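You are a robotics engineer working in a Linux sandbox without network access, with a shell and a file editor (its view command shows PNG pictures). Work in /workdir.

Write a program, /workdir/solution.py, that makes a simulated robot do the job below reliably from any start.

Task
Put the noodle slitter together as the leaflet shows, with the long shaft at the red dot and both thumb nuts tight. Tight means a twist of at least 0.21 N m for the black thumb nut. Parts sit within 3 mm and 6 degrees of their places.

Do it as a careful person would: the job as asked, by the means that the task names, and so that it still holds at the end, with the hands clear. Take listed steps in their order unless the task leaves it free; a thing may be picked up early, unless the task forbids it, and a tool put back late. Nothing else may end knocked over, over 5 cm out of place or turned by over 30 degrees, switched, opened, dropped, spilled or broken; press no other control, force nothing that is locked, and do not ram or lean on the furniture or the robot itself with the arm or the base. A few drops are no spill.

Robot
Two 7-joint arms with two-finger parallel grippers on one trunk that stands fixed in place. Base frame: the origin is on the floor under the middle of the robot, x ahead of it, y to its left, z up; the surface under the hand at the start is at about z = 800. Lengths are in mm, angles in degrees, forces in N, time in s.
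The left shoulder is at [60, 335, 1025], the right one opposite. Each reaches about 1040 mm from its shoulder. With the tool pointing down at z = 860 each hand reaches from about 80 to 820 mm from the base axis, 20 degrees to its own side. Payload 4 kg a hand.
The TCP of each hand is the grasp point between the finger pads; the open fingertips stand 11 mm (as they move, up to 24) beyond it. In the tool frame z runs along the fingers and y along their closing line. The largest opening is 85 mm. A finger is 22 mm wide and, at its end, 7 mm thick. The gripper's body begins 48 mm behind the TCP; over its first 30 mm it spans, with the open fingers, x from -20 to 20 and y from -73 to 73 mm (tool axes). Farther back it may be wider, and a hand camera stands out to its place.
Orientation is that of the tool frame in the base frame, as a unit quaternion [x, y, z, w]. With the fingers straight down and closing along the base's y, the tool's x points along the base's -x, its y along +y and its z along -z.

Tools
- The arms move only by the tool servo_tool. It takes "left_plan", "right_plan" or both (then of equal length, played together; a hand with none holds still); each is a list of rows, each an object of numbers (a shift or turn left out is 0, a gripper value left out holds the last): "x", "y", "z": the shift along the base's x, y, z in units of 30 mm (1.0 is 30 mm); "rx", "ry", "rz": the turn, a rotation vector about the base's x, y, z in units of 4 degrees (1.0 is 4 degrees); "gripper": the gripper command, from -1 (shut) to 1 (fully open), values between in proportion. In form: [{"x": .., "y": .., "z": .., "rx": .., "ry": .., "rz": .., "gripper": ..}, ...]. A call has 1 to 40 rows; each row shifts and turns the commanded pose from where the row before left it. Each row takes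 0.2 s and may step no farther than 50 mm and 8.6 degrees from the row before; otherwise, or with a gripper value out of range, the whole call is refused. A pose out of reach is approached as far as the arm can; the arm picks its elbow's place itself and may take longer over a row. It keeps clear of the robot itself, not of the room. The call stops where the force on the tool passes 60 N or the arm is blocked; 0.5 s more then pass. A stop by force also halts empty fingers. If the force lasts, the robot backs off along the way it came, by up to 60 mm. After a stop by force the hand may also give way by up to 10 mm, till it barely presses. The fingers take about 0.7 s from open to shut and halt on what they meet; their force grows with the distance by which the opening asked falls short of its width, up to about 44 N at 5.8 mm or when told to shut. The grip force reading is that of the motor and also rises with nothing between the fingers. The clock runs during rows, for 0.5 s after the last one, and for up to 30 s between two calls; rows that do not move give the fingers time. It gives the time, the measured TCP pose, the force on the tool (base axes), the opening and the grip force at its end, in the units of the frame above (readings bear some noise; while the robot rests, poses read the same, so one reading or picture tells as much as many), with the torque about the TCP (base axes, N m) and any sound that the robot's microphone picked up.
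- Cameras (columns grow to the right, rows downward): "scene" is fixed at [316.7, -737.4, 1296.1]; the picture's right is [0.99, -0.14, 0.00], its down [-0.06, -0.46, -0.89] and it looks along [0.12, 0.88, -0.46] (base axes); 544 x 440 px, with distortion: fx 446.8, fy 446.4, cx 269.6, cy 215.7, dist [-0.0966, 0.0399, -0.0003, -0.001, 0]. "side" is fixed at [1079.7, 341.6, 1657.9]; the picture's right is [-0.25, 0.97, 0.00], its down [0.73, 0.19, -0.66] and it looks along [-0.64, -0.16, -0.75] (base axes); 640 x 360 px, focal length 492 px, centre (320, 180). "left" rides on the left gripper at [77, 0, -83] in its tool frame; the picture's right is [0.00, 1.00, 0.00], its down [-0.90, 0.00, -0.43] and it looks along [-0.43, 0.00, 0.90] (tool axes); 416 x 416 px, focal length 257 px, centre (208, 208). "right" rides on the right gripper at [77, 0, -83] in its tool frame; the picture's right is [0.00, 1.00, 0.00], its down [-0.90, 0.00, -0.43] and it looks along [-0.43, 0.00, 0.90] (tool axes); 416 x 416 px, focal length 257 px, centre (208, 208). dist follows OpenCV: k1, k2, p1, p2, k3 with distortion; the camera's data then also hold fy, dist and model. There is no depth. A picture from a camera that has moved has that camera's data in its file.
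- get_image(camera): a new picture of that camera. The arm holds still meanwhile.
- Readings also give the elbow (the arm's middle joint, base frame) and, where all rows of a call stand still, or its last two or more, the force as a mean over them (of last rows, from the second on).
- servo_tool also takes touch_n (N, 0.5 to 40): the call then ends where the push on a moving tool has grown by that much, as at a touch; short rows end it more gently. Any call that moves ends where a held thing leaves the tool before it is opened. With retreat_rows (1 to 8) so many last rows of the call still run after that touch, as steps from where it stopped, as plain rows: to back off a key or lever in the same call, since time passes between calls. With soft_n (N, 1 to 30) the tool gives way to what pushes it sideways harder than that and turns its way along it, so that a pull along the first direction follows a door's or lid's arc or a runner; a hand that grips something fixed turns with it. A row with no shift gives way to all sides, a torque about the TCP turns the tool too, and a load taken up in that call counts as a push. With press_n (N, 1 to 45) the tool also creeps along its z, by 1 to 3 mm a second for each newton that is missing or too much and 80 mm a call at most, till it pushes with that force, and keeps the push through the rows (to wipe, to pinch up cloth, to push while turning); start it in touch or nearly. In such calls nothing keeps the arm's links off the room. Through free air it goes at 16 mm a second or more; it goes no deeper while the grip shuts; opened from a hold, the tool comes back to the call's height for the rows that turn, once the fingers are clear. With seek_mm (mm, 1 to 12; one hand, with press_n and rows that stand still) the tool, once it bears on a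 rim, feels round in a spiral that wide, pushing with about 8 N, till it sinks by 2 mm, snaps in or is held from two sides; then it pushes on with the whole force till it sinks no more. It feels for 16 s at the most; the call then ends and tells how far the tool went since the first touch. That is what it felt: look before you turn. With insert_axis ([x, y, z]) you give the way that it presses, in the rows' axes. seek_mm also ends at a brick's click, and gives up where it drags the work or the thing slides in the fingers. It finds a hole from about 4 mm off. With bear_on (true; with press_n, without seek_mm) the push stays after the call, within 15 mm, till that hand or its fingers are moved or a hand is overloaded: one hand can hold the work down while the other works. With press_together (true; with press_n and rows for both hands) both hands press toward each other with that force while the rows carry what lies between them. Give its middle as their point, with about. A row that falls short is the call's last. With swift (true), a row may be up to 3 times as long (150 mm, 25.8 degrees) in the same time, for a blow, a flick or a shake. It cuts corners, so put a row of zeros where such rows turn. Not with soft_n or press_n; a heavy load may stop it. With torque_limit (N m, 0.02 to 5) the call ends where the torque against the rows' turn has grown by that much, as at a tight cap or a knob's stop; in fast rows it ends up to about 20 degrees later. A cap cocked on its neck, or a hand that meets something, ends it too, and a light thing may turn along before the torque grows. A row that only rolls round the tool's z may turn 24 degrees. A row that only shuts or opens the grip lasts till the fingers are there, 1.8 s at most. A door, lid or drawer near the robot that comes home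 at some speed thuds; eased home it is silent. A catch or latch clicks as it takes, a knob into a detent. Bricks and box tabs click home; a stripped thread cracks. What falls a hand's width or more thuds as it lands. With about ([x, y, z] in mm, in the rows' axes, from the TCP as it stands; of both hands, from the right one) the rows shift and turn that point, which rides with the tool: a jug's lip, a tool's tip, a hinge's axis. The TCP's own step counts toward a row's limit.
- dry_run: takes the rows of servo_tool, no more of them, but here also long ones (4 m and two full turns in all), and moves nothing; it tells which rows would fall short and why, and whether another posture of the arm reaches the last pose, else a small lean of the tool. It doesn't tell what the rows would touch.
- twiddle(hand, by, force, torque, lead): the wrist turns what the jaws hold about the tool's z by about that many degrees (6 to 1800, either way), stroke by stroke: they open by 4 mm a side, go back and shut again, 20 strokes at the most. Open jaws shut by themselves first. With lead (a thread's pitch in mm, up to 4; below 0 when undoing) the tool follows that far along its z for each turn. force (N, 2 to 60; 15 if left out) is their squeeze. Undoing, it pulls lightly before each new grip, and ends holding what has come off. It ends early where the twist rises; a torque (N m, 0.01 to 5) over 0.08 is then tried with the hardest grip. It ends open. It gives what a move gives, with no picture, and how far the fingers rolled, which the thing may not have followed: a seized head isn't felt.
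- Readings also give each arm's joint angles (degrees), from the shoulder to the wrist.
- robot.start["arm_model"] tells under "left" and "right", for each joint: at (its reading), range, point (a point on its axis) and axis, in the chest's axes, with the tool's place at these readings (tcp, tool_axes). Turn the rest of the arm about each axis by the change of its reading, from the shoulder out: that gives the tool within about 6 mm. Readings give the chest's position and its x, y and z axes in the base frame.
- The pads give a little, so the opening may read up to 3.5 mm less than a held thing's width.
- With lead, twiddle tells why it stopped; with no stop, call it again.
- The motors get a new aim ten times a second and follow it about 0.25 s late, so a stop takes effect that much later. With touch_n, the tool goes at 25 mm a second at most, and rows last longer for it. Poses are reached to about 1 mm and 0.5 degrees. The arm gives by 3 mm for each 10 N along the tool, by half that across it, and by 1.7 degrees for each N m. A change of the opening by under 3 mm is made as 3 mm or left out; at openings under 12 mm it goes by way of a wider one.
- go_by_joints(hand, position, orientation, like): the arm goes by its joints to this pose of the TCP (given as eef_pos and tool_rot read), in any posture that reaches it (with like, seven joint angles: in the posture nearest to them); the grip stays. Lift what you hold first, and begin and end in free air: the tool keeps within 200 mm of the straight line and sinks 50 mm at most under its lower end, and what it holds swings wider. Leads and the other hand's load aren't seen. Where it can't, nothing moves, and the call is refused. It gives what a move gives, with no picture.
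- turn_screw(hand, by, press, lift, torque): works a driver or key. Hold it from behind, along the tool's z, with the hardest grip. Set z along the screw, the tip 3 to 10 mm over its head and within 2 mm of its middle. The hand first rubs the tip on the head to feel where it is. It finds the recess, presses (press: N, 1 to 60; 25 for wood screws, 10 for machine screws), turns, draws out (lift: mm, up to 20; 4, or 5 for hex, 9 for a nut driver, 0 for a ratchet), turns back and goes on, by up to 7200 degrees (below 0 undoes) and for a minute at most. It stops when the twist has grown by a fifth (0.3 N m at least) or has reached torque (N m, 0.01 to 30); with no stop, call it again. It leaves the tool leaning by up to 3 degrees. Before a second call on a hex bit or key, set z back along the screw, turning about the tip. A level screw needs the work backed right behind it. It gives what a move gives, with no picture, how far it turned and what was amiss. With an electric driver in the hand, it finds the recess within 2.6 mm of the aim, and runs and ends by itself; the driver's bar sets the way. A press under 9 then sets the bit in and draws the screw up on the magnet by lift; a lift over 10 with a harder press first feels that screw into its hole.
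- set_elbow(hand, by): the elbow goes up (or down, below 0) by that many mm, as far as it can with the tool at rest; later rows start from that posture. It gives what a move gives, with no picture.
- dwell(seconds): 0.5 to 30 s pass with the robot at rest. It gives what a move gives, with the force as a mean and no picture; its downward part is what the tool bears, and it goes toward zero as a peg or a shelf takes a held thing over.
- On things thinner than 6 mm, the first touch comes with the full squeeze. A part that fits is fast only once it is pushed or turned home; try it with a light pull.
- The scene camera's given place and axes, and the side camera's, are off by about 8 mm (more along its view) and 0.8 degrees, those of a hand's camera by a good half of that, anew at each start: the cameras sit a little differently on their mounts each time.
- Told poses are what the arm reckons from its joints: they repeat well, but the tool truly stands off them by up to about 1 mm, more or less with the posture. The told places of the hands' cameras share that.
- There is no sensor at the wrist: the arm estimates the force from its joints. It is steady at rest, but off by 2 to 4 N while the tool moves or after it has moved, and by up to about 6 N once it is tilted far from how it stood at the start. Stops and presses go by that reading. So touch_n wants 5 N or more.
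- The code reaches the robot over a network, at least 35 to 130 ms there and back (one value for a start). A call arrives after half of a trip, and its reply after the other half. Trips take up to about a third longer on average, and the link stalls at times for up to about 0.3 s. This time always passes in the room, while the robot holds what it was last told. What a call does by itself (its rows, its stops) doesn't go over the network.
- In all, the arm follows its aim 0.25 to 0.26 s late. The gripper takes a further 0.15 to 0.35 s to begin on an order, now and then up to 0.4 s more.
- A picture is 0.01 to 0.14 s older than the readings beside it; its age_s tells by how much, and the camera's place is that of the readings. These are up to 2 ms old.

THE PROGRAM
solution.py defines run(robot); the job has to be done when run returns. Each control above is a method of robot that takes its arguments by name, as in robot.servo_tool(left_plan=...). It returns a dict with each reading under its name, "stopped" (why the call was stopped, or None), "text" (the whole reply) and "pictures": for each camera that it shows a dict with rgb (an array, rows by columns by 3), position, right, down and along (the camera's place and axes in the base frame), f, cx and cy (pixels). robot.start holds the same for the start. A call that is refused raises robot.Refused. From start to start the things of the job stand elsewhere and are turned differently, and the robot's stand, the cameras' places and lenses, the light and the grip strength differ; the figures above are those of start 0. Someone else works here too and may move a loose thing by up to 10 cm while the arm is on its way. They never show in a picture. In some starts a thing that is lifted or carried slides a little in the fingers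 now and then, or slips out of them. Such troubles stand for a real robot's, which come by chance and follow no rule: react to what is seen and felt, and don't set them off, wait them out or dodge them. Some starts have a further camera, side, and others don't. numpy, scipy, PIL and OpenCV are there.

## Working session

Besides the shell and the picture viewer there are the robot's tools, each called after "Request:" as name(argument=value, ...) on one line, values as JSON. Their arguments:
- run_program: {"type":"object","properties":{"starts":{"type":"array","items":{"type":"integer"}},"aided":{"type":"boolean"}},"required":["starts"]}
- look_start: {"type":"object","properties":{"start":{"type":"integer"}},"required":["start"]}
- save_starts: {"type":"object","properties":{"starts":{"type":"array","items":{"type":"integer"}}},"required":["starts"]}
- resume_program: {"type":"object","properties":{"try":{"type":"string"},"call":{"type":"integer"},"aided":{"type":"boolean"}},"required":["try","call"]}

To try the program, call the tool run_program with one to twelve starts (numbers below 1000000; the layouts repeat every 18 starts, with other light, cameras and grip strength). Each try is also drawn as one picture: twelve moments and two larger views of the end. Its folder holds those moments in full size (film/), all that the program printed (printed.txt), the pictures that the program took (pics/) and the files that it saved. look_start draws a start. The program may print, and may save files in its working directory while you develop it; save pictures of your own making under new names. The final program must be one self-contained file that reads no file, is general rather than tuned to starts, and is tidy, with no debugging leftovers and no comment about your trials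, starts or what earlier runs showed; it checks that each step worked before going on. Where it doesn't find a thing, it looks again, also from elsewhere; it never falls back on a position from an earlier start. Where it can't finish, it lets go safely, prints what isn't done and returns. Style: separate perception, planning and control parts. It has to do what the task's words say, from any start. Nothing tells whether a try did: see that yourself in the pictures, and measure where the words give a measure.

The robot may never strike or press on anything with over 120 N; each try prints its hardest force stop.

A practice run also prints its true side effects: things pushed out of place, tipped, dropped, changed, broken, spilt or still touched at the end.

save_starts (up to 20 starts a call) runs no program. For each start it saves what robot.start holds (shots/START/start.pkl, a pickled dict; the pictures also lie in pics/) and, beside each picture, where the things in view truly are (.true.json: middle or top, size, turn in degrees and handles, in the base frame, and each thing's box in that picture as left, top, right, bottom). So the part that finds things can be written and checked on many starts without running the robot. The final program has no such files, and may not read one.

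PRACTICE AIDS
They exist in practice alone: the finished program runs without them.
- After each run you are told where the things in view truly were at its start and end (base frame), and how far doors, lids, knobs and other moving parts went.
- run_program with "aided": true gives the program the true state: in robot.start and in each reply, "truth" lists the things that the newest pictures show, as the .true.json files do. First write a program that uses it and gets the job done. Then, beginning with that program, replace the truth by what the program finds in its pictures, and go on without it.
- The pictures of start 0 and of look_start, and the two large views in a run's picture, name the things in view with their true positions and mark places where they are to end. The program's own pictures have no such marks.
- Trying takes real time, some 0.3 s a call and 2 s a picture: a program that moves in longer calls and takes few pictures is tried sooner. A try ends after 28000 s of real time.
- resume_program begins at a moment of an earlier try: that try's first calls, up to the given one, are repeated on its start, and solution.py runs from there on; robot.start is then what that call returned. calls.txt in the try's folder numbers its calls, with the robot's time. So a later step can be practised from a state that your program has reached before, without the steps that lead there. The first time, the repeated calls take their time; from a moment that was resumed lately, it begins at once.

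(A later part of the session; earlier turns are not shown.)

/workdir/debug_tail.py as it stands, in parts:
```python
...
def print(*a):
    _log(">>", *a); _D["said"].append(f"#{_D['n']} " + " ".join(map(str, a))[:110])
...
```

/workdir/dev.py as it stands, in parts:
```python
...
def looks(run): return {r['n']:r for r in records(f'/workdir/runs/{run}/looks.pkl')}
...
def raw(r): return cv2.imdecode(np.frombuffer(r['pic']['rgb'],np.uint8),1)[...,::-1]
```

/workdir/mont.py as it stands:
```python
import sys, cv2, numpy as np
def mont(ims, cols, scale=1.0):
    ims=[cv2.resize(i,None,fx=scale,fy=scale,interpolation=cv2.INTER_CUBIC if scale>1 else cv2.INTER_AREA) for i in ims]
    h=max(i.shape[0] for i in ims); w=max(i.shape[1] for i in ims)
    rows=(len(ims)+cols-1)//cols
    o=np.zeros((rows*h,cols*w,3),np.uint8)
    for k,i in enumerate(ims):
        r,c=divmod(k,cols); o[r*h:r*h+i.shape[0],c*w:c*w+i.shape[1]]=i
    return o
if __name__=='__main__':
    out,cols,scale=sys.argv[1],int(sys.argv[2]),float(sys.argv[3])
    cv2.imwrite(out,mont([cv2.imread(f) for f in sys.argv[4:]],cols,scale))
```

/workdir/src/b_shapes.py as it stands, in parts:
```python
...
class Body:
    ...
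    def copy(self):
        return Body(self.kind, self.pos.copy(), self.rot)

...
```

```bash
cd /workdir && sed -n 345,680p src/e_act.py
```

```text
        scene = self.scene
        places = [part.middle for part in known if part.kind in RACK_PLACES and part.kind in scene.lacking()]
        places += scene.unexplained(views)[:4] + [scene.frame.at((x, 0, 0)) for x in (50, -50)]
        moved = [part for part in scene.loose
                 if not scene.in_rack(part) and not any(alike(part, other) for other in known)]
        scene.loose = [part for part in scene.loose if part not in moved]
        for part in moved:
            self.set_right(self.examine(part.middle, [part.kind]) or part)
        for near in places:
            if scene.lacking() and (part := self.examine(near, scene.lacking())):
                self.set_right(part)

    def fetch(self, kind):
        """Takes a part of this kind into the left hand; the right arm or a leaning hand brings a far one nearer."""
        scene = self.scene
        parts = sorted((part for part in scene.loose if part.kind == kind),
                       key=lambda part: span(part.pos, scene.frame.pos))
        if not parts:
            raise Trouble(f"no {kind} is in sight")
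        for part in parts:
            plan = plan_grasp("left", part, scene)
            if plan and plan[1] > 2:
                return self.pick(self.arm, part, plan[0])
        plans = [(plan, side) for side in (["left"] if kind in RACK_PLACES else self.arms)
                 if (plan := plan_grasp(side, parts[0], scene, range(-24, 25, 8)))]
        if not plans:
            raise Trouble(f"the {kind} is out of reach")
        (grasp, _), side = max(plans, key=lambda entry: grasp_merit(*entry[0]))
        self.pick(self.arms[side], parts[0], grasp)
        if kind in RACK_PLACES:
            return None
        part = self.set_down(self.arms[side], parts[0].pos)
        plan = plan_grasp("left", part, scene)
        if not plan:
            raise Trouble(f"the {kind} is out of reach")
        return self.pick(self.arm, part, plan[0])

    # ---- Fitting parts ----------------------------------------------------------------

    def draw_frame_near(self):
        """Slides the empty frame a little nearer, if it stands too far away to be worked on."""
        arm = self.arm
        for _ in range(3):
            if not (plan := plan_slide(self.scene.frame)):
                return
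            self.travel(arm, plan[0].raised(75), 40)
            if not arm.feel(plan[0]):
                arm.grip(0)
                arm.feel(plan[1], force=35)
                arm.release()
            arm.rise(75)
            self.survey(thorough=False)

    def sight(self, place, level, ahead=0.0, aside=0.0, yaw=None):
        """Holds the load above its place, and measures both it and the frame in one picture."""
        arm, scene = self.arm, self.scene
        yaw = frame_yaw("left", scene.frame) if yaw is None else yaw
        above = scene.frame.at((*place.pos[:2], level)) + ahead * heading(yaw) + aside * heading(yaw + 90)
        self.travel(arm, drawn_in("left", tool_for(arm.load, above, yaw)))
        view = arm.look()
        if place.kind not in TIPS:
            arm.hold(find_load(arm.held, view, arm.pose.yaw))
        if not (scene.trim_frame(view, arm.held) or scene.refit_frame(view, arm.held)):
            raise Trouble("the frame is not where it was")
        return view

    def shaft_tip(self, place, view):
        """The top of the shaft that runs through this place; the shaft may lean in its socket."""
        shaft = next(part for part in self.scene.built if part.kind in TIPS and span(part.pos, place.pos) < 5)
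        tip, score = find_tip(TIPS[shaft.kind], self.scene.on_frame(shaft).top, view, 8)
        if score < LEAST_MATCH:
            raise Trouble(f"the top of the {shaft.kind} is not to be seen")
        return tip

    def over(self, point, yaw=None):
        return tool_for(self.arm.load, point, frame_yaw("left", self.scene.frame) if yaw is None else yaw)

    def yaw_for(self, yaw, period):
        """The tool's yaw that gives the load this yaw, up to its symmetry."""
        return self.arm.pose.yaw + wrap(yaw - self.arm.held.yaw, period)

    def enter(self, mouth, depth, gap=3.0, within=0.6, least=4.0):
        """Lowers the load past the pose where it begins to go on; tries close by if it gets less deep than `least`."""
        arm = self.arm
        arm.go(mouth.raised(max(arm.pos[2] - mouth.pos[2] - 5, gap + 7)))
        for ahead, aside in PECKS:
            aim = mouth.shifted(ahead * heading(mouth.yaw) + aside * heading(mouth.yaw + 90))
            arm.line_up(aim.raised(gap), within)
            if not arm.feel(aim.raised(-depth), 2, 6) or arm.pos[2] < mouth.pos[2] - least:
                self.entered = True
                return
            arm.go(aim.raised(gap + 4), 10)
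        raise Trouble(f"the {arm.load.kind} did not go on")

    def lower(self, seat, pace=3.0, beyond=6.0):
        """Lowers the load till it bears; tells whether that is at its seat."""
        self.arm.feel(seat.raised(-beyond), pace)
        return self.arm.pos[2] < seat.pos[2] + 2.5

    def push_home(self, seat, pace=3.0, beyond=6.0):
        """Lowers the load to its seat, feeling round for the way if it catches."""
        arm = self.arm
        if not (self.lower(seat, pace, beyond) or self.lower(seat, pace, beyond)):
            arm.play([{}] * 3, press_n=10, seek_mm=2)
            if not self.lower(seat, pace, beyond) and arm.pos[2] > seat.pos[2] + 4:
                raise Trouble(f"the {arm.load.kind} stands {arm.pos[2] - seat.pos[2]:.0f} mm too high")

    def fit_shaft(self, place):
        arm, scene = self.arm, self.scene
        spot = bare_places(scene, scene.frame.pos)[0]
        yaw = yaw_within_reach("left", spot, bearing(spot - scene.frame.pos))
        self.travel(arm, tool_for(arm.load, spot + 60 * UP, yaw))
        arm.hold(find_load(arm.held, arm.look(), arm.pose.yaw))
        self.sight(place, SOCKET_TOP + 45)
        self.feel_foot(scene.frame.at(place.pos + [0, 30, 0]))
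        seat = self.over(scene.frame.at(place.pos))
        self.enter(seat.raised(SOCKET_TOP - BASE_TOP), 7)
        self.push_home(seat)

    def feel_foot(self, floor):
        """Learns how far the held shaft stands out of the fingers, by a touch on a level face."""
        arm = self.arm
        arm.go(self.over(floor + 45 * UP))
        if not arm.feel(self.over(floor - 25 * UP), 3, 6):
            raise Trouble(f"the {arm.load.kind} did not reach the frame")
        arm.hold(Body(arm.load.kind, np.r_[arm.held.pos[:2], floor[2]], arm.held.rot))
        arm.rise(25)

    def fit_disc(self, place):
        scene = self.scene
        tip = self.shaft_tip(place, self.sight(place, CROSSING, ahead=30))
        meshing = place.kind == scene.built[-1].kind == "gear"
        yaw = self.yaw_for(scene.frame.yaw + TOOTH_PITCH / 2 - scene.built[-1].yaw, TOOTH_PITCH) if meshing else None
        self.enter(self.over(tip.pos, yaw), 8)
        seat = self.over(scene.frame.at(place.pos + [OUTWARD * np.sign(place.pos[0]), 0, 0]), yaw)
        spare = seat.pos[2] - (tip.pos[2] - PALM_ROOM)
        if meshing:
            self.mesh(seat)
        else:
            self.push_home(seat.raised(max(-spare, 0)), 5, beyond=np.clip(spare, 0, 6))

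    def mesh(self, seat):
        """Lowers a gear into the teeth of its mate, turning it a little when teeth meet."""
        arm = self.arm
        for turn in (0, 7.5, -7.5, 11, 4, -4):
            turned_seat = self.over(arm.load.out_of(seat.pos, seat.rot).pos, seat.yaw + turn)
            if turn:
                arm.go(turned_seat.raised(DISC_HEIGHT + 3), 5)
            if self.lower(turned_seat):
                return
        raise Trouble("the gears do not mesh")

    def fit_plate(self, place):
        frame = self.scene.frame
        self.sight(place, CROSSING, aside=55)
        seat = self.over(frame.at(place.pos), self.yaw_for(frame.yaw, 180))
        self.enter(seat.raised(STUD_TOP - SHOULDER_TOP), 12, gap=18, within=0.35, least=8)
        self.push_home(seat)

    def fit_bush(self, place):
        view = self.sight(place, CROSSING, ahead=30)
        self.enter(self.over(self.shaft_tip(place, view).pos), 7)
        seat = self.over(self.scene.frame.at(place.pos))
        self.arm.feel(seat.raised(PLATE_TOP - BUSH_LEVEL + 2), 3)
        self.push_home(seat, 2)

    def fit_nut(self, place):
        view = self.sight(place, CROSSING, ahead=30)
        stud = self.scene.frame.at((*place.pos[:2], STUD_TOP))
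        tip, score = find_tip("stud tip", stud, view, 3)
        self.enter(self.over(tip.pos if score > LEAST_MATCH else stud), 15)
        self.screw_down()

    def screw_down(self):
        """Turns the held nut till it takes the twist, then snugs it up with the hardest grip."""
        arm, yaw = self.arm, self.arm.pose.yaw
        arm.load = None
        for _ in range(6):
            stopped = arm.call("twiddle", hand=arm.side, by=1800, force=15, torque=NUT_TWIST, lead=NUT_LEAD)
            if stopped:
                break
        if "torque asked" not in (stopped or ""):
            raise Trouble(f"the nut did not get tight: {stopped}")
        arm.follow(arm.pose.steps_to(unwound(arm.side, Pose(arm.pos, yaw)), 10))
        arm.grip(0)
        arm.go(Pose(arm.pos, yaw - NUT_SNUG))

    def fit_crank(self, place):
        frame = self.scene.frame
        goal = frame.yaw + place.yaw
        yaw = self.yaw_for(goal, 360)
        knob_in_view = abs(wrap(yaw - goal)) > 90
        view = self.sight(place, CROSSING, ahead=30 * (not knob_in_view), aside=40 * knob_in_view, yaw=yaw)
        tip = self.shaft_tip(place, view)
        yaw = self.yaw_for(goal + wrap(tip.yaw - goal, 90), 360)
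        self.enter(self.over(tip.pos, yaw), 8)
        self.push_home(self.over(frame.at(place.pos), yaw))
        self.aim_crank(place)

    def aim_crank(self, place):
        """Turns the held crank, and its shaft with it, the way that the leaflet shows."""
        arm = self.arm
        arm.go(self.over(arm.held.pos + 0.5 * UP, self.yaw_for(self.scene.on_frame(place).yaw, 360)))

    def refit(self, part, place):
        """Brings a part home that is on the frame but not yet at its seat."""
        body = self.scene.on_frame(part)
        plan = plan_grasp("left", body, self.scene)
        if plan and plan[1] > 1:
            self.approach(self.arm, plan[0], HOVER, grasp_opening(body))
            self.close_on(self.arm, body, plan[0], WIDTH[part.kind])
            self.reseat(place)
        elif part.kind in ("ring", "spacer"):
            self.spread_shafts()
        else:
            raise Trouble(f"there is no room to take hold of the {part.kind}")

    def reseat(self, place):
        arm = self.arm
        seat = self.over(np.r_[arm.held.pos[:2], self.scene.on_frame(place).pos[2]], arm.pose.yaw)
        if place.kind == "nut":
            self.screw_down()
        elif place.kind == "gear":
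            self.mesh(seat)
        else:
            self.push_home(seat)
        if place.kind == "crank":
            self.aim_crank(place)

    def spread_shafts(self):
        """Leans both shafts outward, so that a part that has caught on its neighbour's rim drops."""
        arm, frame = self.arm, self.scene.frame
        for shaft in self.scene.built[:2]:
            grasp = Pose(frame.at(shaft.top) + (fingertip(12) - 12) * UP, frame_yaw("left", frame))
            outward = frame.rot.apply([np.sign(shaft.pos[0]), 0, 0])
            self.travel(arm, grasp.raised(40), 30)
            arm.feel(grasp)
            arm.grip(0)
            arm.feel(grasp.shifted(6 * outward), 1, 6)
            arm.release()

    def find_built(self, place):
        """The part at or above its place, looked for from both sides if need be; None if it is not there."""
        arm, scene = self.arm, self.scene
        yaw = frame_yaw("left", scene.frame)
        level = ABOVE_CRANK if place.kind == "crank" else CROSSING + 25
        for aside in (25, -25):
            above = Pose(scene.frame.at((*place.pos[:2], level)) + aside * heading(yaw + 90), yaw)
            self.travel(arm, drawn_in("left", above), 85)
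            view = arm.look()
            if scene.refit_frame(view, scene.on_frame(place)):
                if part := scene.find_built(place, view, EXPECTED_MATCH if self.entered else SURE_MATCH):
                    return part
        return None

    # ---- The job ----------------------------------------------------------------------

    def fit_part(self, place):
        ways = {"short shaft": self.fit_shaft, "long shaft": self.fit_shaft, "plate": self.fit_plate,
                "bush": self.fit_bush, "nut": self.fit_nut, "crank": self.fit_crank}
        self.entered = False
        if not self.arm.load:
            self.fetch(place.kind)
        ways.get(place.kind, self.fit_disc)(place)

    def draw_off(self, arm):
        """Lifts the load gently off the frame; lets go of it if it is stuck there."""
        height = self.scene.table + CROSSING + hang(arm.rot, arm.boxes()) - arm.pos[2]
        on_frame = arm.load and height > 5 and span(arm.pos, self.scene.frame.pos) < 110
        if not arm.load or (on_frame and arm.feel(arm.pose.raised(height), force=10)):
            arm.release()

    def recover(self, place, failures):
        """Readies the next try, by turns with the load in hand and afresh; gives the part if it is on the frame."""
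        scene = self.scene
        for arm in self.arms.values():
            self.draw_off(arm)
            if arm.load and (failures % 2 == 0 or arm is not self.arm):
                self.set_down(arm, arm.pos)
        if self.arm.load:
            return None
        known = scene.loose
        views = self.survey(thorough=failures > 1)
        part = self.find_built(place) if place.kind in scene.lacking() else None
        if not part:
            self.gather(known, views)
        return part

    def build(self, place):
        for failures in range(ATTEMPTS):
            try:
                part = failures and self.recover(place, failures)
                if not part:
                    self.fit_part(place)
                elif part.kind == "nut" or not sits_right(part, place):
                    self.refit(part, place)
                self.arm.release()
                self.arm.rise(70 if place.kind == "crank" else 40)
                part = self.find_built(place)
                if not (part and sits_right(part, place)):
                    raise Trouble(f"the {place.kind} is not at its place")
                self.scene.built.append(as_built(part, place))
                return
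            except Trouble as trouble:
                print(f"Trouble with the {place.kind}: {trouble}")
        raise Trouble(f"the {place.kind} could not be fitted")

    def assemble(self):
        for place in self.steps[len(self.scene.built):]:
            self.build(place)

    def withdraw(self):
        for arm in self.arms.values():
            self.draw_off(arm)
            if arm.load:
                self.set_down(arm, arm.pos)
            self.park(arm)


def run(robot):
    fitter = Fitter(robot)
    for stage in ((fitter.get_ready, fitter.draw_frame_near, fitter.assemble), (fitter.withdraw,)):
        try:
            for work in stage:
                work()
        except Trouble as trouble:
            print("Stopped:", trouble)
    missing = [place.kind for place in fitter.steps[len(fitter.scene.built):]]
    print("Not fitted: " + ", ".join(missing) if missing else "The slitter is assembled.")
```

```bash
cd /workdir && sed -n 486,516p runs/029_start90/log.txt | cut -c1-260; grep SNUG runs/029_start*/log.txt; python3 - <<'E'
from dev import *
L=looks('029_start90')
ns=[n for n in L if 767<=n<=820]
print([(n,L[n]['why']) for n in ns])
ims=[]
for n in [774,802,804,806,808,811,813,815,817,819]:
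    if n in L:
        im=raw(L[n])[...,::-1].copy(); cv2.putText(im,str(n),(4,18),0,.6,(0,0,255),2); ims.append(im)
ims+=[ims[0]*0]*(-len(ims)%3)
cv2.imwrite('/tmp/b.png',np.vstack([np.hstack(ims[i:i+3]) for i in range(0,len(ims),3)]))
E
```

```text
  #762 grip 0 -> 29.2 pos [488.9 217.1 941.8]
  SNUG [-0.07, -0.13, 0.07]
  #764 grip 45 -> 45.2 pos [488.8 217.5 942.2]
  fit#767 refit_frame frame m=0.79 pos [542.36 163.2  800.09] d [0.19 0.09 0.  ] yaw -45.5 (-0.1) tilt 0.0
  fit#767 find_built nut m=0.80 pos [489.14 216.8  911.9 ] d [-0.55  0.22 -0.2 ] yaw -45.4 (-0.0) tilt 0.3
  fit#767 find_built nut m=0.79 pos [489.44 216.19 913.09] d [-0.25 -0.39 -5.01] yaw -45.4 (-0.0) tilt 0.0
== call 767 t=2069.6 step 19 build crank
  fit#769 refit_loose rack m=0.69 pos [602.09 489.38 800.09] d [-0.61 -0.06  0.  ] yaw -70.9 (-0.0) tilt 0.0
  fit#769 refit_loose crank m=0.80 pos [618.5  441.97 828.91] d [-0.11  0.12 -0.  ] yaw -71.4 (-0.3) tilt 0.0
  #771 servo_tool {'touch_n': 8.0} pos [618.5, 441.1, 859.8] F [2.0, -2.1, 1.2] Tz 0.0 w 40.1 stop=  
  #772 grip 0 -> 22.1 pos [618.4 441.  859.7]
  fit#774 rack_hangs rack m=0.70 pos [601.97 489.77 800.  ] d [-0.12  0.39 -0.09] yaw -70.8 (+0.1) tilt 0.1
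  fit#774 rack_hangs rack m=0.35 pos [599.61 488.72 830.06] d [-2.48 -0.66 -0.03] yaw -71.5 (-0.6) tilt 0.1
  #775 servo_tool {} pos [618.1, 441.7, 972.5] F [1.3, -2.2, 0.8] Tz -0.07 w 0.0 stop=row 5 (left hand): the held thing left the tool  
>> Trouble with the crank: the crank slipped out of the fingers
== call 776 t=2083.2 step 19 recover crank
  #777 grip 85 -> 85.3 pos [ 330.2 -479.8 1120. ]
  #778 grip 16 -> 16.0 pos [618.3 441.7 972.6]
  stock table 800.1 (array([541.92, 163.19, 800.09]), -45.4) (array([601.13, 493.05, 800.09]), -69.6) 0 built 19 lack {'crank': 1}
  fit#798 refit_frame frame m=0.73 pos [541.76 163.47 800.09] d [-0.16  0.28  0.  ] yaw -45.2 (+0.2) tilt 0.0
  fit#798 find_built crank m=0.36 pos [555.26 148.75 920.03] d [-0.55 -0.5  -2.06] yaw -76.2 (+2.1) tilt 0.4
  fit#800 refit_frame frame m=0.74 pos [541.19 164.73 800.09] d [-0.57  1.26  0.  ] yaw -45.6 (-0.3) tilt 0.0
  fit#800 find_built crank m=0.30 pos [555.2  150.17 921.02] d [-0.03 -0.31 -1.07] yaw -176.3 (-1.9) tilt 0.2
  PLACES [([620.0, 270.0], 0.82), ([644.0, 204.0], 0.56), ([548.0, 36.0], 0.11)]
STRAY crank 808 [620.0, 270.0, 806.0] views [802, 804, 806, 808] 0.49 [616.26 305.07 873.  ] tilt 151 to 99 
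STRAY crank 817 [616.0, 305.0, 873.0] views [811, 813, 815, 817] 0.41 [615.62 305.23 873.  ] tilt 151 to 99 
  RIGHTING crank tilt 151: ('left', Pose(pos=array([614.06, 314.76, 891.75]), yaw=99.28230391855212, lean=np.float64(-32.0)), (0, 0, 9), 22.0)
  #820 servo_tool {'touch_n': 8.0} pos [613.7, 314.2, 891.9] F [1.6, -3.6, 1.8] Tz -0.17 w 36.0 stop=  
  #821 grip 0 -> 0.0 pos [613.7 314.1 892.2]
>> Trouble with the crank: the fingers missed the crank
== call 821 t=2234.6 step 19 recover crank
runs/029_start78/log.txt:  SNUG [0.13, 0.23, 0.41]
runs/029_start78/log.txt:  SNUG [0.09, 0.16, 0.37]
runs/029_start79/log.txt:  SNUG [-0.04, -0.08, 0.13]
runs/029_start79/log.txt:  SNUG [0.02, 0.06, 0.23]
runs/029_start80/log.txt:  SNUG [0.12, 0.13, 0.29]
runs/029_start80/log.txt:  SNUG [0.09, 0.06, 0.09]
runs/029_start81/log.txt:  SNUG [-0.01, -0.07, 0.38]
runs/029_start81/log.txt:  SNUG [0.01, -0.03, 0.45]
runs/029_start83/log.txt:  SNUG [-0.17, 0.0, -0.01]
runs/029_start83/log.txt:  SNUG [-0.05, -0.01, -0.09]
runs/029_start84/log.txt:  SNUG [0.1, 0.2, 0.4]
runs/029_start84/log.txt:  SNUG [0.15, 0.19, 0.7]
runs/029_start85/log.txt:  SNUG [0.08, 0.03, 0.33]
runs/029_start85/log.txt:  SNUG [0.03, 0.09, 0.15]
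runs/029_start86/log.txt:  SNUG [-0.01, 0.08, 0.02]
runs/029_start86/log.txt:  SNUG [-0.05, 0.02, 0.13]
runs/029_start88/log.txt:  SNUG [0.12, 0.05, 0.44]
runs/029_start88/log.txt:  SNUG [-0.02, 0.02, 0.38]
runs/029_start89/log.txt:  SNUG [-0.16, -0.14, 0.52]
runs/029_start89/log.txt:  SNUG [-0.06, 0.04, 0.54]
runs/029_start90/log.txt:  SNUG [0.0, 0.05, 0.17]
runs/029_start90/log.txt:  SNUG [-0.07, -0.13, 0.07]
runs/029_start91/log.txt:  SNUG [0.07, 0.16, 0.35]
runs/029_start91/log.txt:  SNUG [-0.28, -0.43, 0.05]
[(767, 'find_built'), (769, 'pick'), (774, 'draw_from_rack'), (781, 'tour'), (783, 'tour'), (786, 'tour'), (788, 'tour'), (790, 'tour'), (792, 'tour'), (794, 'tour'), (796, 'tour'), (798, 'find_built'), (800, 'find_built'), (802, 'look_round'), (804, 'look_round'), (806, 'look_round'), (808, 'look_round'), (811, 'look_round'), (813, 'look_round'), (815, 'look_round'), (817, 'look_round')]
```

View /tmp/b.png

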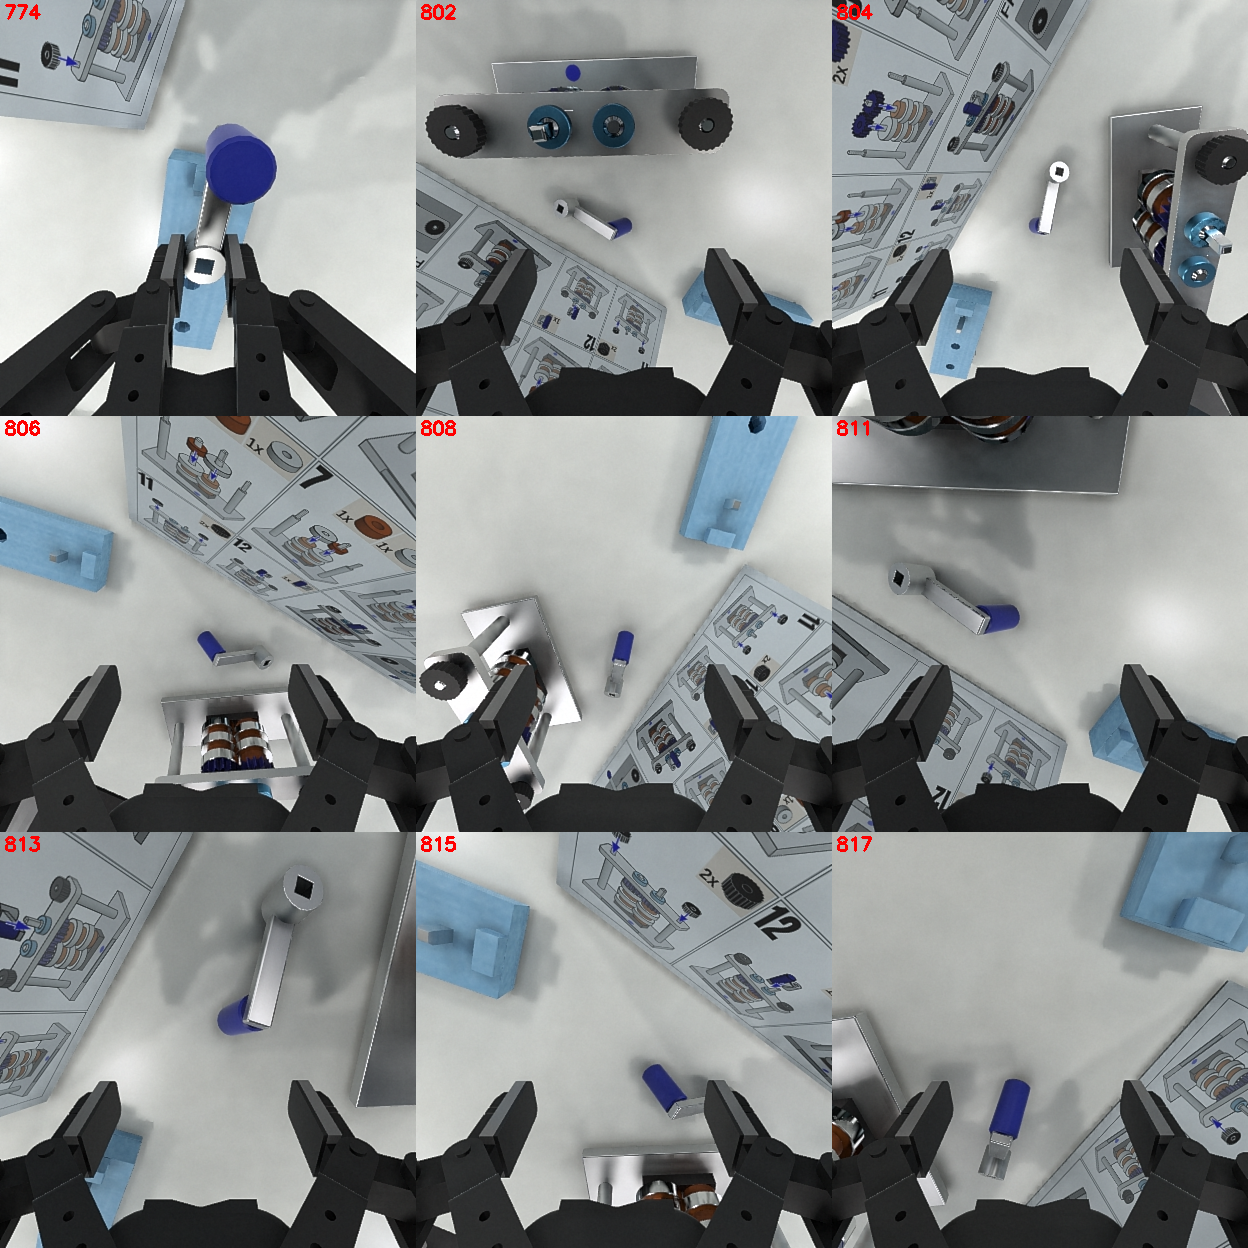

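```bash
cd /workdir && sed -n 1,420p src/c_see.py
```

```text
# ======================================================================================
# Perception
# ======================================================================================

def evenly_sharp(rgb):
    """The picture with its grain smoothed and its blur undone, so that edges look alike in all cameras."""
    fine, coarse = (cv2.GaussianBlur(np.asarray(rgb, np.float32), (0, 0), sigma) for sigma in (0.6, 2.0))
    slopes = [cv2.dilate(np.hypot(*np.gradient(image.mean(2))), np.ones((3, 3), np.uint8)) for image in (fine, coarse)]
    crests = slopes[1] > np.percentile(slopes[1], 98.5)
    gain = np.median(slopes[0][crests] / slopes[1][crests]) ** 2 if crests.any() else 9.0
    blur = np.clip(3.64 / max(gain - 1, 1.0) - 0.55, 0, 1.5)
    return np.maximum(fine + np.float32(1.2 * blur) * (fine - cv2.GaussianBlur(fine, (0, 0), 1.0)), 0)


class View:
    """A hand camera's picture, placed with the correction `mount` (shift, then turn, in camera axes).

    `hand` holds the corners of the convex pieces that ride with the tool and hide the room."""

    def __init__(self, picture, mount, tool_pos, hand):
        self.rgb = evenly_sharp(picture["rgb"])
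        self.tone = np.log(self.rgb + 40)
        self.focal = picture["f"]
        self.centre = np.array([picture["cx"], picture["cy"]]) - 0.5
        self.told_eye = np.array(picture["position"], float)
        self.told_axes = Rotation.from_matrix(
            np.column_stack([picture[name] for name in ("right", "down", "along")])).as_matrix()
        self.tool_rot = Rotation.from_matrix(self.told_axes @ CAMERA_AXES.T)
        self.tool_pos, self.hand = np.array(tool_pos, float), hand
        self.remount(mount)

    def remount(self, mount):
        self.eye = self.told_eye + self.told_axes @ mount[:3]
        self.axes = self.told_axes @ Rotation.from_rotvec(mount[3:]).as_matrix()
        self.maps = {}

    def project(self, points):
        local = (points - self.eye) @ self.axes
        return local[..., :2] / np.maximum(local[..., 2:], 1.0) * self.focal + self.centre

    def ray(self, pixels):
        flat = (np.asarray(pixels, float) - self.centre) / self.focal
        return np.concatenate([flat, np.ones_like(flat[..., :1])], -1) @ self.axes.T

    @property
    def clear(self):
        """1 where the picture shows the room, 0 on the hand and at the border."""
        if "clear" not in self.maps:
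            hidden = self.shadow([self.tool_pos + self.tool_rot.apply(piece) for piece in self.hand])
            hidden[[0, -1]] = hidden[:, [0, -1]] = 1
            self.maps["clear"] = 1 - cv2.dilate(hidden, np.ones((7, 7), np.uint8))
        return self.maps["clear"]

    def shadow(self, pieces):
        """1 where the picture would show these convex pieces, 0 elsewhere."""
        mask = np.zeros(self.rgb.shape[:2], np.float32)
        for piece in pieces:
            cv2.fillConvexPoly(mask, cv2.convexHull(self.project(piece).round().astype(np.int32)), 1)
        return mask

    @property
    def colours(self):
        """Per pixel, from 0 to 1: how blue, red, yellow and dark it is beside the white table."""
        if "colours" not in self.maps:
            pixels = self.rgb[self.clear > 0][::7]
            grey = pixels[np.ptp(pixels, axis=1) < 0.3 * pixels.max(1)]
            grey = grey if len(grey) > 100 else pixels
            white = np.median(grey[grey.sum(1) >= np.median(grey.sum(1))], axis=0)
            r, g, b = np.moveaxis(self.rgb / white, 2, 0)
            level = np.maximum(np.maximum(r, g), b) + 0.08
            self.maps["colours"] = np.dstack([
                ramp((b - r) / level, 0.15, 0.35),
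                ramp((r - g) / level, 0.2, 0.35) * ramp((g - b) / level, 0.25, 0.12),
                ramp((g - b) / level, 0.1, 0.2) * ramp((r - g) / level, -0.05, 0.02),
                ramp(level, 0.65, 0.45) * ramp(np.abs(r - b) / level, 0.25, 0.15)]).astype(np.float32)
        return self.maps["colours"]

    @property
    def streaks(self):
        """Per pixel, from 0 to 1: how sharply the tone changes there, as it does all over a polished rod."""
        if "streaks" not in self.maps:
            slope = sum(cv2.Sobel(self.tone.mean(2), cv2.CV_32F, dx, 1 - dx, scale=1 / 8) ** 2 for dx in (1, 0))
            self.maps["streaks"] = cv2.GaussianBlur(slope / (slope + 0.06 ** 2), (0, 0), 0.8)
        return self.maps["streaks"]

    def without(self, pieces):
        """The same view, with these convex pieces left out of what it shows."""
        ahead = [piece[(piece - self.eye) @ self.axes[:, 2] > 30] for piece in pieces]
        view = copy(self)
        view.hand = self.hand + [self.tool_rot.inv().apply(piece - self.tool_pos) for piece in ahead if len(piece) > 2]
        view.maps = {"colours": self.colours}
        return view

    def sample(self, image, pixels):
        pixels = np.asarray(pixels, np.float32)
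        grid = pixels if pixels.ndim == 3 else pixels[None]
        values = cv2.remap(image, grid[..., 0], grid[..., 1], cv2.INTER_LINEAR, borderMode=cv2.BORDER_CONSTANT)
        return values if pixels.ndim == 3 else values[0]


BLUE, RED, YELLOW, DARK = range(4)


def ramp(value, start, end):
    return np.clip((value - start) / (end - start), 0, 1)


# ---- Fitting shapes to the edges in pictures ------------------------------------------

def visible_edges(body, view, others):
    """The body's edge points that the view shows, their pixels, and the normals in the picture."""
    points, directions = body.edges(view.eye)
    pixels = view.project(points)
    shown = (view.sample(view.clear, pixels) > 0.99) & ((points - view.eye) @ view.axes[:, 2] > 20)
    for other in others:
        if other is not body and shown.any() and span(other.pos, body.pos) < 300:
            shown &= ~other.hides(points, view.eye, -0.2 if span(other.pos, body.pos) < 100 else 1.0)
    along = view.project(points + 0.1 * directions) - pixels
    along /= np.linalg.norm(along, axis=1, keepdims=True) + 1e-12
    return points[shown], pixels[shown], np.c_[-along[:, 1], along[:, 0]][shown]


def nearest_edges(view, pixels, normals, reach):
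    """For each pixel the offset along its normal to the likeliest edge, and how plain that edge is."""
    offsets = np.arange(-2 * reach - 1.5, 2 * reach + 1.6, 0.5)
    line = pixels[:, None] + offsets[None, :, None] * normals[:, None]
    aside = np.c_[normals[:, 1], -normals[:, 0]][:, None]
    profile = sum(view.sample(view.tone, line + shift * aside) for shift in (-0.8, 0, 0.8)) / 3
    slope = np.linalg.norm(profile[:, 2:] - profile[:, :-2], axis=2)
    slope *= view.sample(view.clear, line)[:, 1:-1] > 0.99
    before, middle, after = slope[:, :-2], slope[:, 1:-1], slope[:, 2:]
    plain = middle ** 2 / (middle ** 2 + 0.07 ** 2)
    merit = ((middle >= before) & (middle > after)) * plain * middle ** 0.3
    merit = merit * np.exp(-0.5 * (offsets[2:-2] / reach) ** 2)
    rows, best = np.arange(len(pixels)), merit.argmax(1)
    a, b, c = before[rows, best], middle[rows, best], after[rows, best]
    offset = offsets[2:-2][best] + 0.25 * np.clip((a - c) / np.minimum(a - 2 * b + c, -1e-6), -1, 1)
    return offset, plain[rows, best] * (merit[rows, best] > 0)


def edge_equations(body, view, others, reach):
    """Offsets to the seen edges, their weights, and their slopes by the body's pose and the camera's mount."""
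    points, pixels, normals = visible_edges(body, view, others)
    if len(points) < 8:
        return None
    offset, plain = nearest_edges(view, pixels, normals, reach)
    local = (points - view.eye) @ view.axes
    slope = np.c_[normals, -(normals * local[:, :2]).sum(1) / local[:, 2]] * view.focal / local[:, 2:]
    in_room = slope @ view.axes.T
    by_pose = np.c_[in_room, np.cross(points - body.top, in_room)]
    by_mount = np.c_[-slope, np.cross(slope, local)]
    return offset, plain / (1 + (offset / (0.6 * reach)) ** 2), by_pose, by_mount


def shift_body(body, step):
    pivot, turn = body.top, Rotation.from_rotvec(step[3:])
    body.pos, body.rot = pivot + step[:3] + turn.apply(body.pos - pivot), turn * body.rot


def fit(body, views, leeway, others=(), yaw=0.0, reaches=(4, 3, 2, 1.5, 1, 1)):
    """Moves the body onto its edges and tells how well they match.

    `leeway` holds the expected errors: along, then about the x, y and z axes turned by `yaw`."""
    scale = np.kron(np.eye(2), turned(yaw).as_matrix()) * np.r_[leeway[:3], np.radians(leeway[3:])]
    moved = np.zeros(6)
    for reach in reaches:
        normal, pull = np.eye(6), -moved
        for view in views:
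            equations = edge_equations(body, view, others, reach)
            if equations:
                offset, weight, slopes = equations[0], equations[1], equations[2] @ scale
                normal += slopes.T @ (slopes * weight[:, None])
                pull = pull + slopes.T @ (offset * weight)
        step = np.linalg.solve(normal, pull)
        moved += step
        shift_body(body, scale @ step)
    return match(body, views, others)


def match(body, views, others=()):
    """The share of the body's visible edges that the pictures bear out."""
    marks = []
    for view in views:
        _, pixels, normals = visible_edges(body, view, others)
        if len(pixels) >= 8:
            offset, plain = nearest_edges(view, pixels, normals, 1.0)
            marks.append(plain * np.exp(-0.5 * (offset / 0.8) ** 2))
    return float(np.concatenate(marks).mean()) if marks else 0.0


ON_TABLE = (10, 10, 0, 0, 0, 10)
IN_RACK = (0.5, 0.5, 0.3, 0.05, 0.05, 2)


# ---- Searching a level plane for shapes -----------------------------------------------

def onto_level(points, eye, z):
    """Where the lines from the eye through the points meet the level plane at height z."""
    sight = points - eye
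    return eye + sight * ((z - eye[2]) / sight[..., 2:])


class Plan:
    """Several views merged on the level plane at height z, as seen from above."""

    def __init__(self, views, low, high, z, cell):
        self.low, self.cell, self.z = np.array(low[:2], float), cell, z
        xs, ys = np.meshgrid(np.arange(low[0], high[0], cell), np.arange(low[1], high[1], cell))
        grid = np.dstack([xs, ys, np.full(xs.shape, z)])
        self.edges = np.zeros(xs.shape + (2,), np.float32)
        self.colours = np.zeros(xs.shape + (4,), np.float32)
        total = np.zeros(xs.shape, np.float32)
        for view in views:
            pixels = view.project(grid)
            sight = grid - view.eye
            steep = -sight[..., 2] / np.linalg.norm(sight, axis=2)
            clear = cv2.erode(view.sample(view.clear, pixels), np.ones((3, 3), np.uint8)) > 0.99
            weight = (clear * (sight @ view.axes[:, 2] > 20) * (steep > 0.55) * steep ** 6).astype(np.float32)
            tone = view.sample(view.tone, pixels)
            gx, gy = (cv2.Sobel(tone, cv2.CV_32F, dx, 1 - dx, scale=1 / 8) for dx in (1, 0))
            xx, yy, xy = (gx * gx).sum(2), (gy * gy).sum(2), (gx * gy).sum(2)
            self.edges += np.dstack([xx - yy, 2 * xy]) * (weight / (xx + yy + 0.04 ** 2))[..., None]
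            self.colours += view.sample(view.colours, pixels) * weight[..., None]
            total += weight
        self.seen = total > 0
        self.edges /= total[..., None] + 1e-6
        self.colours /= total[..., None] + 1e-6

    def places(self, cells):
        return self.low + self.cell * np.asarray(cells, float)

    def keep_to(self, outline, margin=0.0):
        """Leaves what lies outside the convex outline, or within the margin of it, out of all searches."""
        inside = np.zeros(self.seen.shape, np.uint8)
        corners = ((outline - self.low) / self.cell).round().astype(np.int32)
        cv2.fillConvexPoly(inside, corners, 1)
        cv2.polylines(inside, [corners], True, 0, 1 + int(2 * margin / self.cell))
        self.seen &= inside > 0
        return self

    def offsets(self, radius):
        steps = np.arange(-int(radius / self.cell + 2), int(radius / self.cell + 2) + 1) * self.cell
        return np.meshgrid(steps, steps)

    def mean(self, colour, mask):
        kernel = mask.astype(np.float32) / mask.sum()
        return cv2.filter2D(self.colours[..., colour], -1, kernel, borderType=cv2.BORDER_CONSTANT)

    def band(self, colour, inner, outer):
        """Everywhere, the share of the colour between two radii."""
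        radius = np.hypot(*self.offsets(outer))
        return self.mean(colour, (radius >= inner) & (radius <= outer))

    def outline(self, curves, yaw=0.0):
        """Everywhere, how well edges run along these curves, turned by yaw."""
        points, directions = (turned(yaw).apply(np.vstack(part)) for part in zip(*curves))
        size = len(self.offsets(np.abs(points[:, :2]).max())[0])
        cells = (points[:, :2] / self.cell).round().astype(int) + size // 2
        double = 2 * np.arctan2(directions[:, 1], directions[:, 0])
        score = 0
        for layer, values in enumerate((-np.cos(double), -np.sin(double))):
            kernel = np.zeros((size, size), np.float32)
            np.add.at(kernel, (cells[:, 1], cells[:, 0]), values / len(values))
            score = score + cv2.filter2D(self.edges[..., layer], -1, kernel, borderType=cv2.BORDER_CONSTANT)
        return score

    def likeness(self, body, eye):
        """Everywhere, how well edges run as the body's would from this eye, were its middle seen there."""
        points, directions = body.edges(eye, 1.0)
        ends = [points, points + 0.1 * directions, body.middle[None]]
        flat, ahead, middle = (onto_level(end, eye, self.z) for end in ends)
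        return self.outline([(flat - middle, ahead - flat)])

    def peaks(self, score, least, apart=25.0):
        """Places and values of the score's peaks, best first."""
        score, found = score * self.seen, []
        while len(found) < 20 and score.max() > least:
            row, column = np.unravel_index(score.argmax(), score.shape)
            found.append((np.r_[self.places([column, row]), self.z], float(score.max())))
            cv2.circle(score, (int(column), int(row)), int(apart / self.cell), 0, -1)
        return found


def disc_score(plan, kind):
    """Everywhere, from 0 to 1: how much it looks like the top of a round part of this kind."""
    radius = WIDTH[kind] / 2
    if kind == "ring":
        rim, bore = (plan.outline([circle(0, 0, 0, r, 0.5)]) for r in (radius, 6.6))
        return 0.8 * rim + 0.4 * bore - sum(plan.band(colour, 9, 18) for colour in (BLUE, RED, YELLOW))
    colour, inner = {"spacer": (BLUE, 8), "gear": (RED, 8), "bush": (YELLOW, 7), "nut": (DARK, 0)}[kind]
    inside = plan.band(colour, inner, min(radius - 1, 18))
    return inside - 1.5 * plan.band(colour, radius + 4, radius + 8)


def find_discs(plan, kind, least=0.45):
    return [(Body(kind, place - HEIGHT[kind] * UP), score)
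            for place, score in plan.peaks(disc_score(plan, kind), least)]


def find_oblong(plan, kind):
    """The likeliest poses of the frame, the plate or the rack, up to half a turn."""
    curves = [curve for piece in SHAPES[kind] for curve in piece.edges(UP * 1e3, 1.0)
              if np.allclose(curve[0][:, 2], HEIGHT[kind], atol=1)]
    best, best_yaw = np.full(plan.seen.shape, -1, np.float32), np.zeros(plan.seen.shape)
    xs, ys = plan.offsets(115)
    for yaw in np.arange(0, 180, 3.0):
        score = plan.outline(curves, yaw)
        if kind != "plate":
            along, across = (np.abs(xs * np.cos(a) + ys * np.sin(a)) for a in np.radians([yaw, yaw + 90]))
            colour, length, breadth = (DARK, 36, 15) if kind == "frame" else (YELLOW, 85, 30)
            beyond = np.maximum(along - length, across - breadth)
            contrast = plan.mean(colour, beyond < -1) - plan.mean(colour, (beyond > 8) & (beyond < 20))
            score = 0.7 * score + 0.4 * contrast
        best_yaw[score > best] = yaw
        best = np.maximum(best, score)
    found = []
    for place, score in plan.peaks(best, 0.3, 60)[:4]:
        column, row = ((place[:2] - plan.low) / plan.cell).round().astype(int)
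        found.append((Body(kind, place - HEIGHT[kind] * UP, turned(best_yaw[row, column])), score))
    return found


def colour_at(views, point, colour):
    """How strongly the views show the colour at a point."""
    pixels = [(view, view.project(point[None])) for view in views]
    values = [view.sample(view.colours, pixel)[0, colour] for view, pixel in pixels
              if view.sample(view.clear, pixel)[0] > 0.99]
    return float(np.mean(values)) if values else 0.0


def find_table(views, table):
    """The outline of the table top, as far as it lies in the work space."""
    plan = Plan(views, WORK_LOW, WORK_HIGH, table, 4.0)
    white = (plan.seen & (plan.colours.sum(2) < 0.25)).astype(np.uint8)
    white = cv2.morphologyEx(white, cv2.MORPH_OPEN, np.ones((7, 7), np.uint8))
    outlines = cv2.findContours(white, cv2.RETR_EXTERNAL, cv2.CHAIN_APPROX_SIMPLE)[0]
    if not outlines:
        raise Trouble("the table is not in view")
    return plan.places(cv2.convexHull(max(outlines, key=cv2.contourArea))[:, 0])


def textured_points(views):
    """Places of the features that two views agree on."""
    sift, matcher = cv2.SIFT_create(contrastThreshold=0.02), cv2.BFMatcher()
    features = [sift.detectAndCompute(view.rgb.mean(2).astype(np.uint8), view.clear.astype(np.uint8))
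                for view in views]
    features = [(view, *found) for view, found in zip(views, features) if len(found[0]) > 2]
    places = [np.zeros((0, 3))]
    for k, (one, keys_one, looks_one) in enumerate(features):
        for other, keys_other, looks_other in features[:k]:
            pairs = [a for a, b in matcher.knnMatch(looks_one, looks_other, k=2) if a.distance < 0.8 * b.distance]
            if not pairs:
                continue
            a = one.ray([keys_one[pair.queryIdx].pt for pair in pairs])
            b = other.ray([keys_other[pair.trainIdx].pt for pair in pairs])
            normal, base = np.cross(a, b), other.eye - one.eye
            size = np.linalg.norm(normal, axis=1) + 1e-9
            depth = (np.cross(base, b) * normal).sum(1) / size ** 2
            good = (np.abs(normal @ base) / size < 2) & (size > 0.15) & (depth > 80) & (depth < 700)
            places.append(one.eye + depth[good, None] * a[good])
    return np.vstack(places)


def find_leaflet(views, table):
    """Points that cover the leaflet on its sloping stand, or None."""
    points = textured_points(views)
    points = points[points[:, 2] > table + 10]
    if len(points) < 20:
        return None
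    trios = points[np.random.default_rng(0).integers(len(points), size=(600, 3))]
    normals = np.cross(trios[:, 1] - trios[:, 0], trios[:, 2] - trios[:, 0])
    normals /= np.linalg.norm(normals, axis=1, keepdims=True) + 1e-9
    on_plane = np.abs(np.einsum("tk,tpk->tp", normals, points[None] - trios[:, :1])) < 3
    on_plane &= ((np.abs(normals[:, 2]) > 0.2) & (np.abs(normals[:, 2]) < 0.8))[:, None]
    points = points[on_plane[on_plane.sum(1).argmax()]]
    if len(points) < 20:
        return None
    middle = points.mean(0)
    normal = np.linalg.svd(points - middle, full_matrices=False)[2][2]
    across = np.cross(UP, normal) / np.hypot(normal[0], normal[1])
    slope = np.cross(normal, across)
    sideways = (points - middle) @ across
    near = sideways[np.abs(sideways - np.median(sideways)) < LEAFLET_SIZE[0] * 0.8]
    foot = middle + across * np.percentile(near, [2, 98]).mean() + slope * (table - middle[2]) / slope[2]
    return np.array([foot + across * a + slope * np.sign(slope[2]) * b
                     for a in np.linspace(-0.5, 0.5, 30) * LEAFLET_SIZE[0]
                     for b in np.linspace(0, 1, 22) * LEAFLET_SIZE[1]])


# ---- Calibrating a hand camera --------------------------------------------------------

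MOUNT_LEEWAY = np.r_[5.0, 5.0, 9.0, np.radians([0.6, 0.6, 0.6])]
WORK_LOW, WORK_HIGH = (150, -520), (920, 820)


def rough_mount(views, table):
    """A first estimate of the camera's mount, from the coloured parts that several views show."""
    places, sightings = [], []
    for view in views:
        view.remount(np.zeros(6))
        plan = Plan([view], view.eye - 330, view.eye + 330, table + DISC_HEIGHT, 1.5)
        for kind in ("spacer", "gear"):
            for body, _ in find_discs(plan, kind, 0.55):
                index = next((k for k, place in enumerate(places) if span(place, body.pos) < 30), len(places))
                if index == len(places):
                    places.append(body.top)
                sightings.append((view, index, view.project(body.top)))

    def errors(values):
        for view in views:
            view.remount(values[:6] * MOUNT_LEEWAY)
        points = np.c_[values[7:].reshape(-1, 2), np.full(len(places), table + DISC_HEIGHT + 10 * values[6])]
        return np.concatenate([values[:7]] + [view.project(points[k]) - pixel for view, k, pixel in sightings])

    start = np.r_[np.zeros(7), np.ravel([place[:2] for place in places])]
    values = least_squares(errors, start, loss="soft_l1").x
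    errors(values)
    return values[:6] * MOUNT_LEEWAY, table + 10 * values[6]
```

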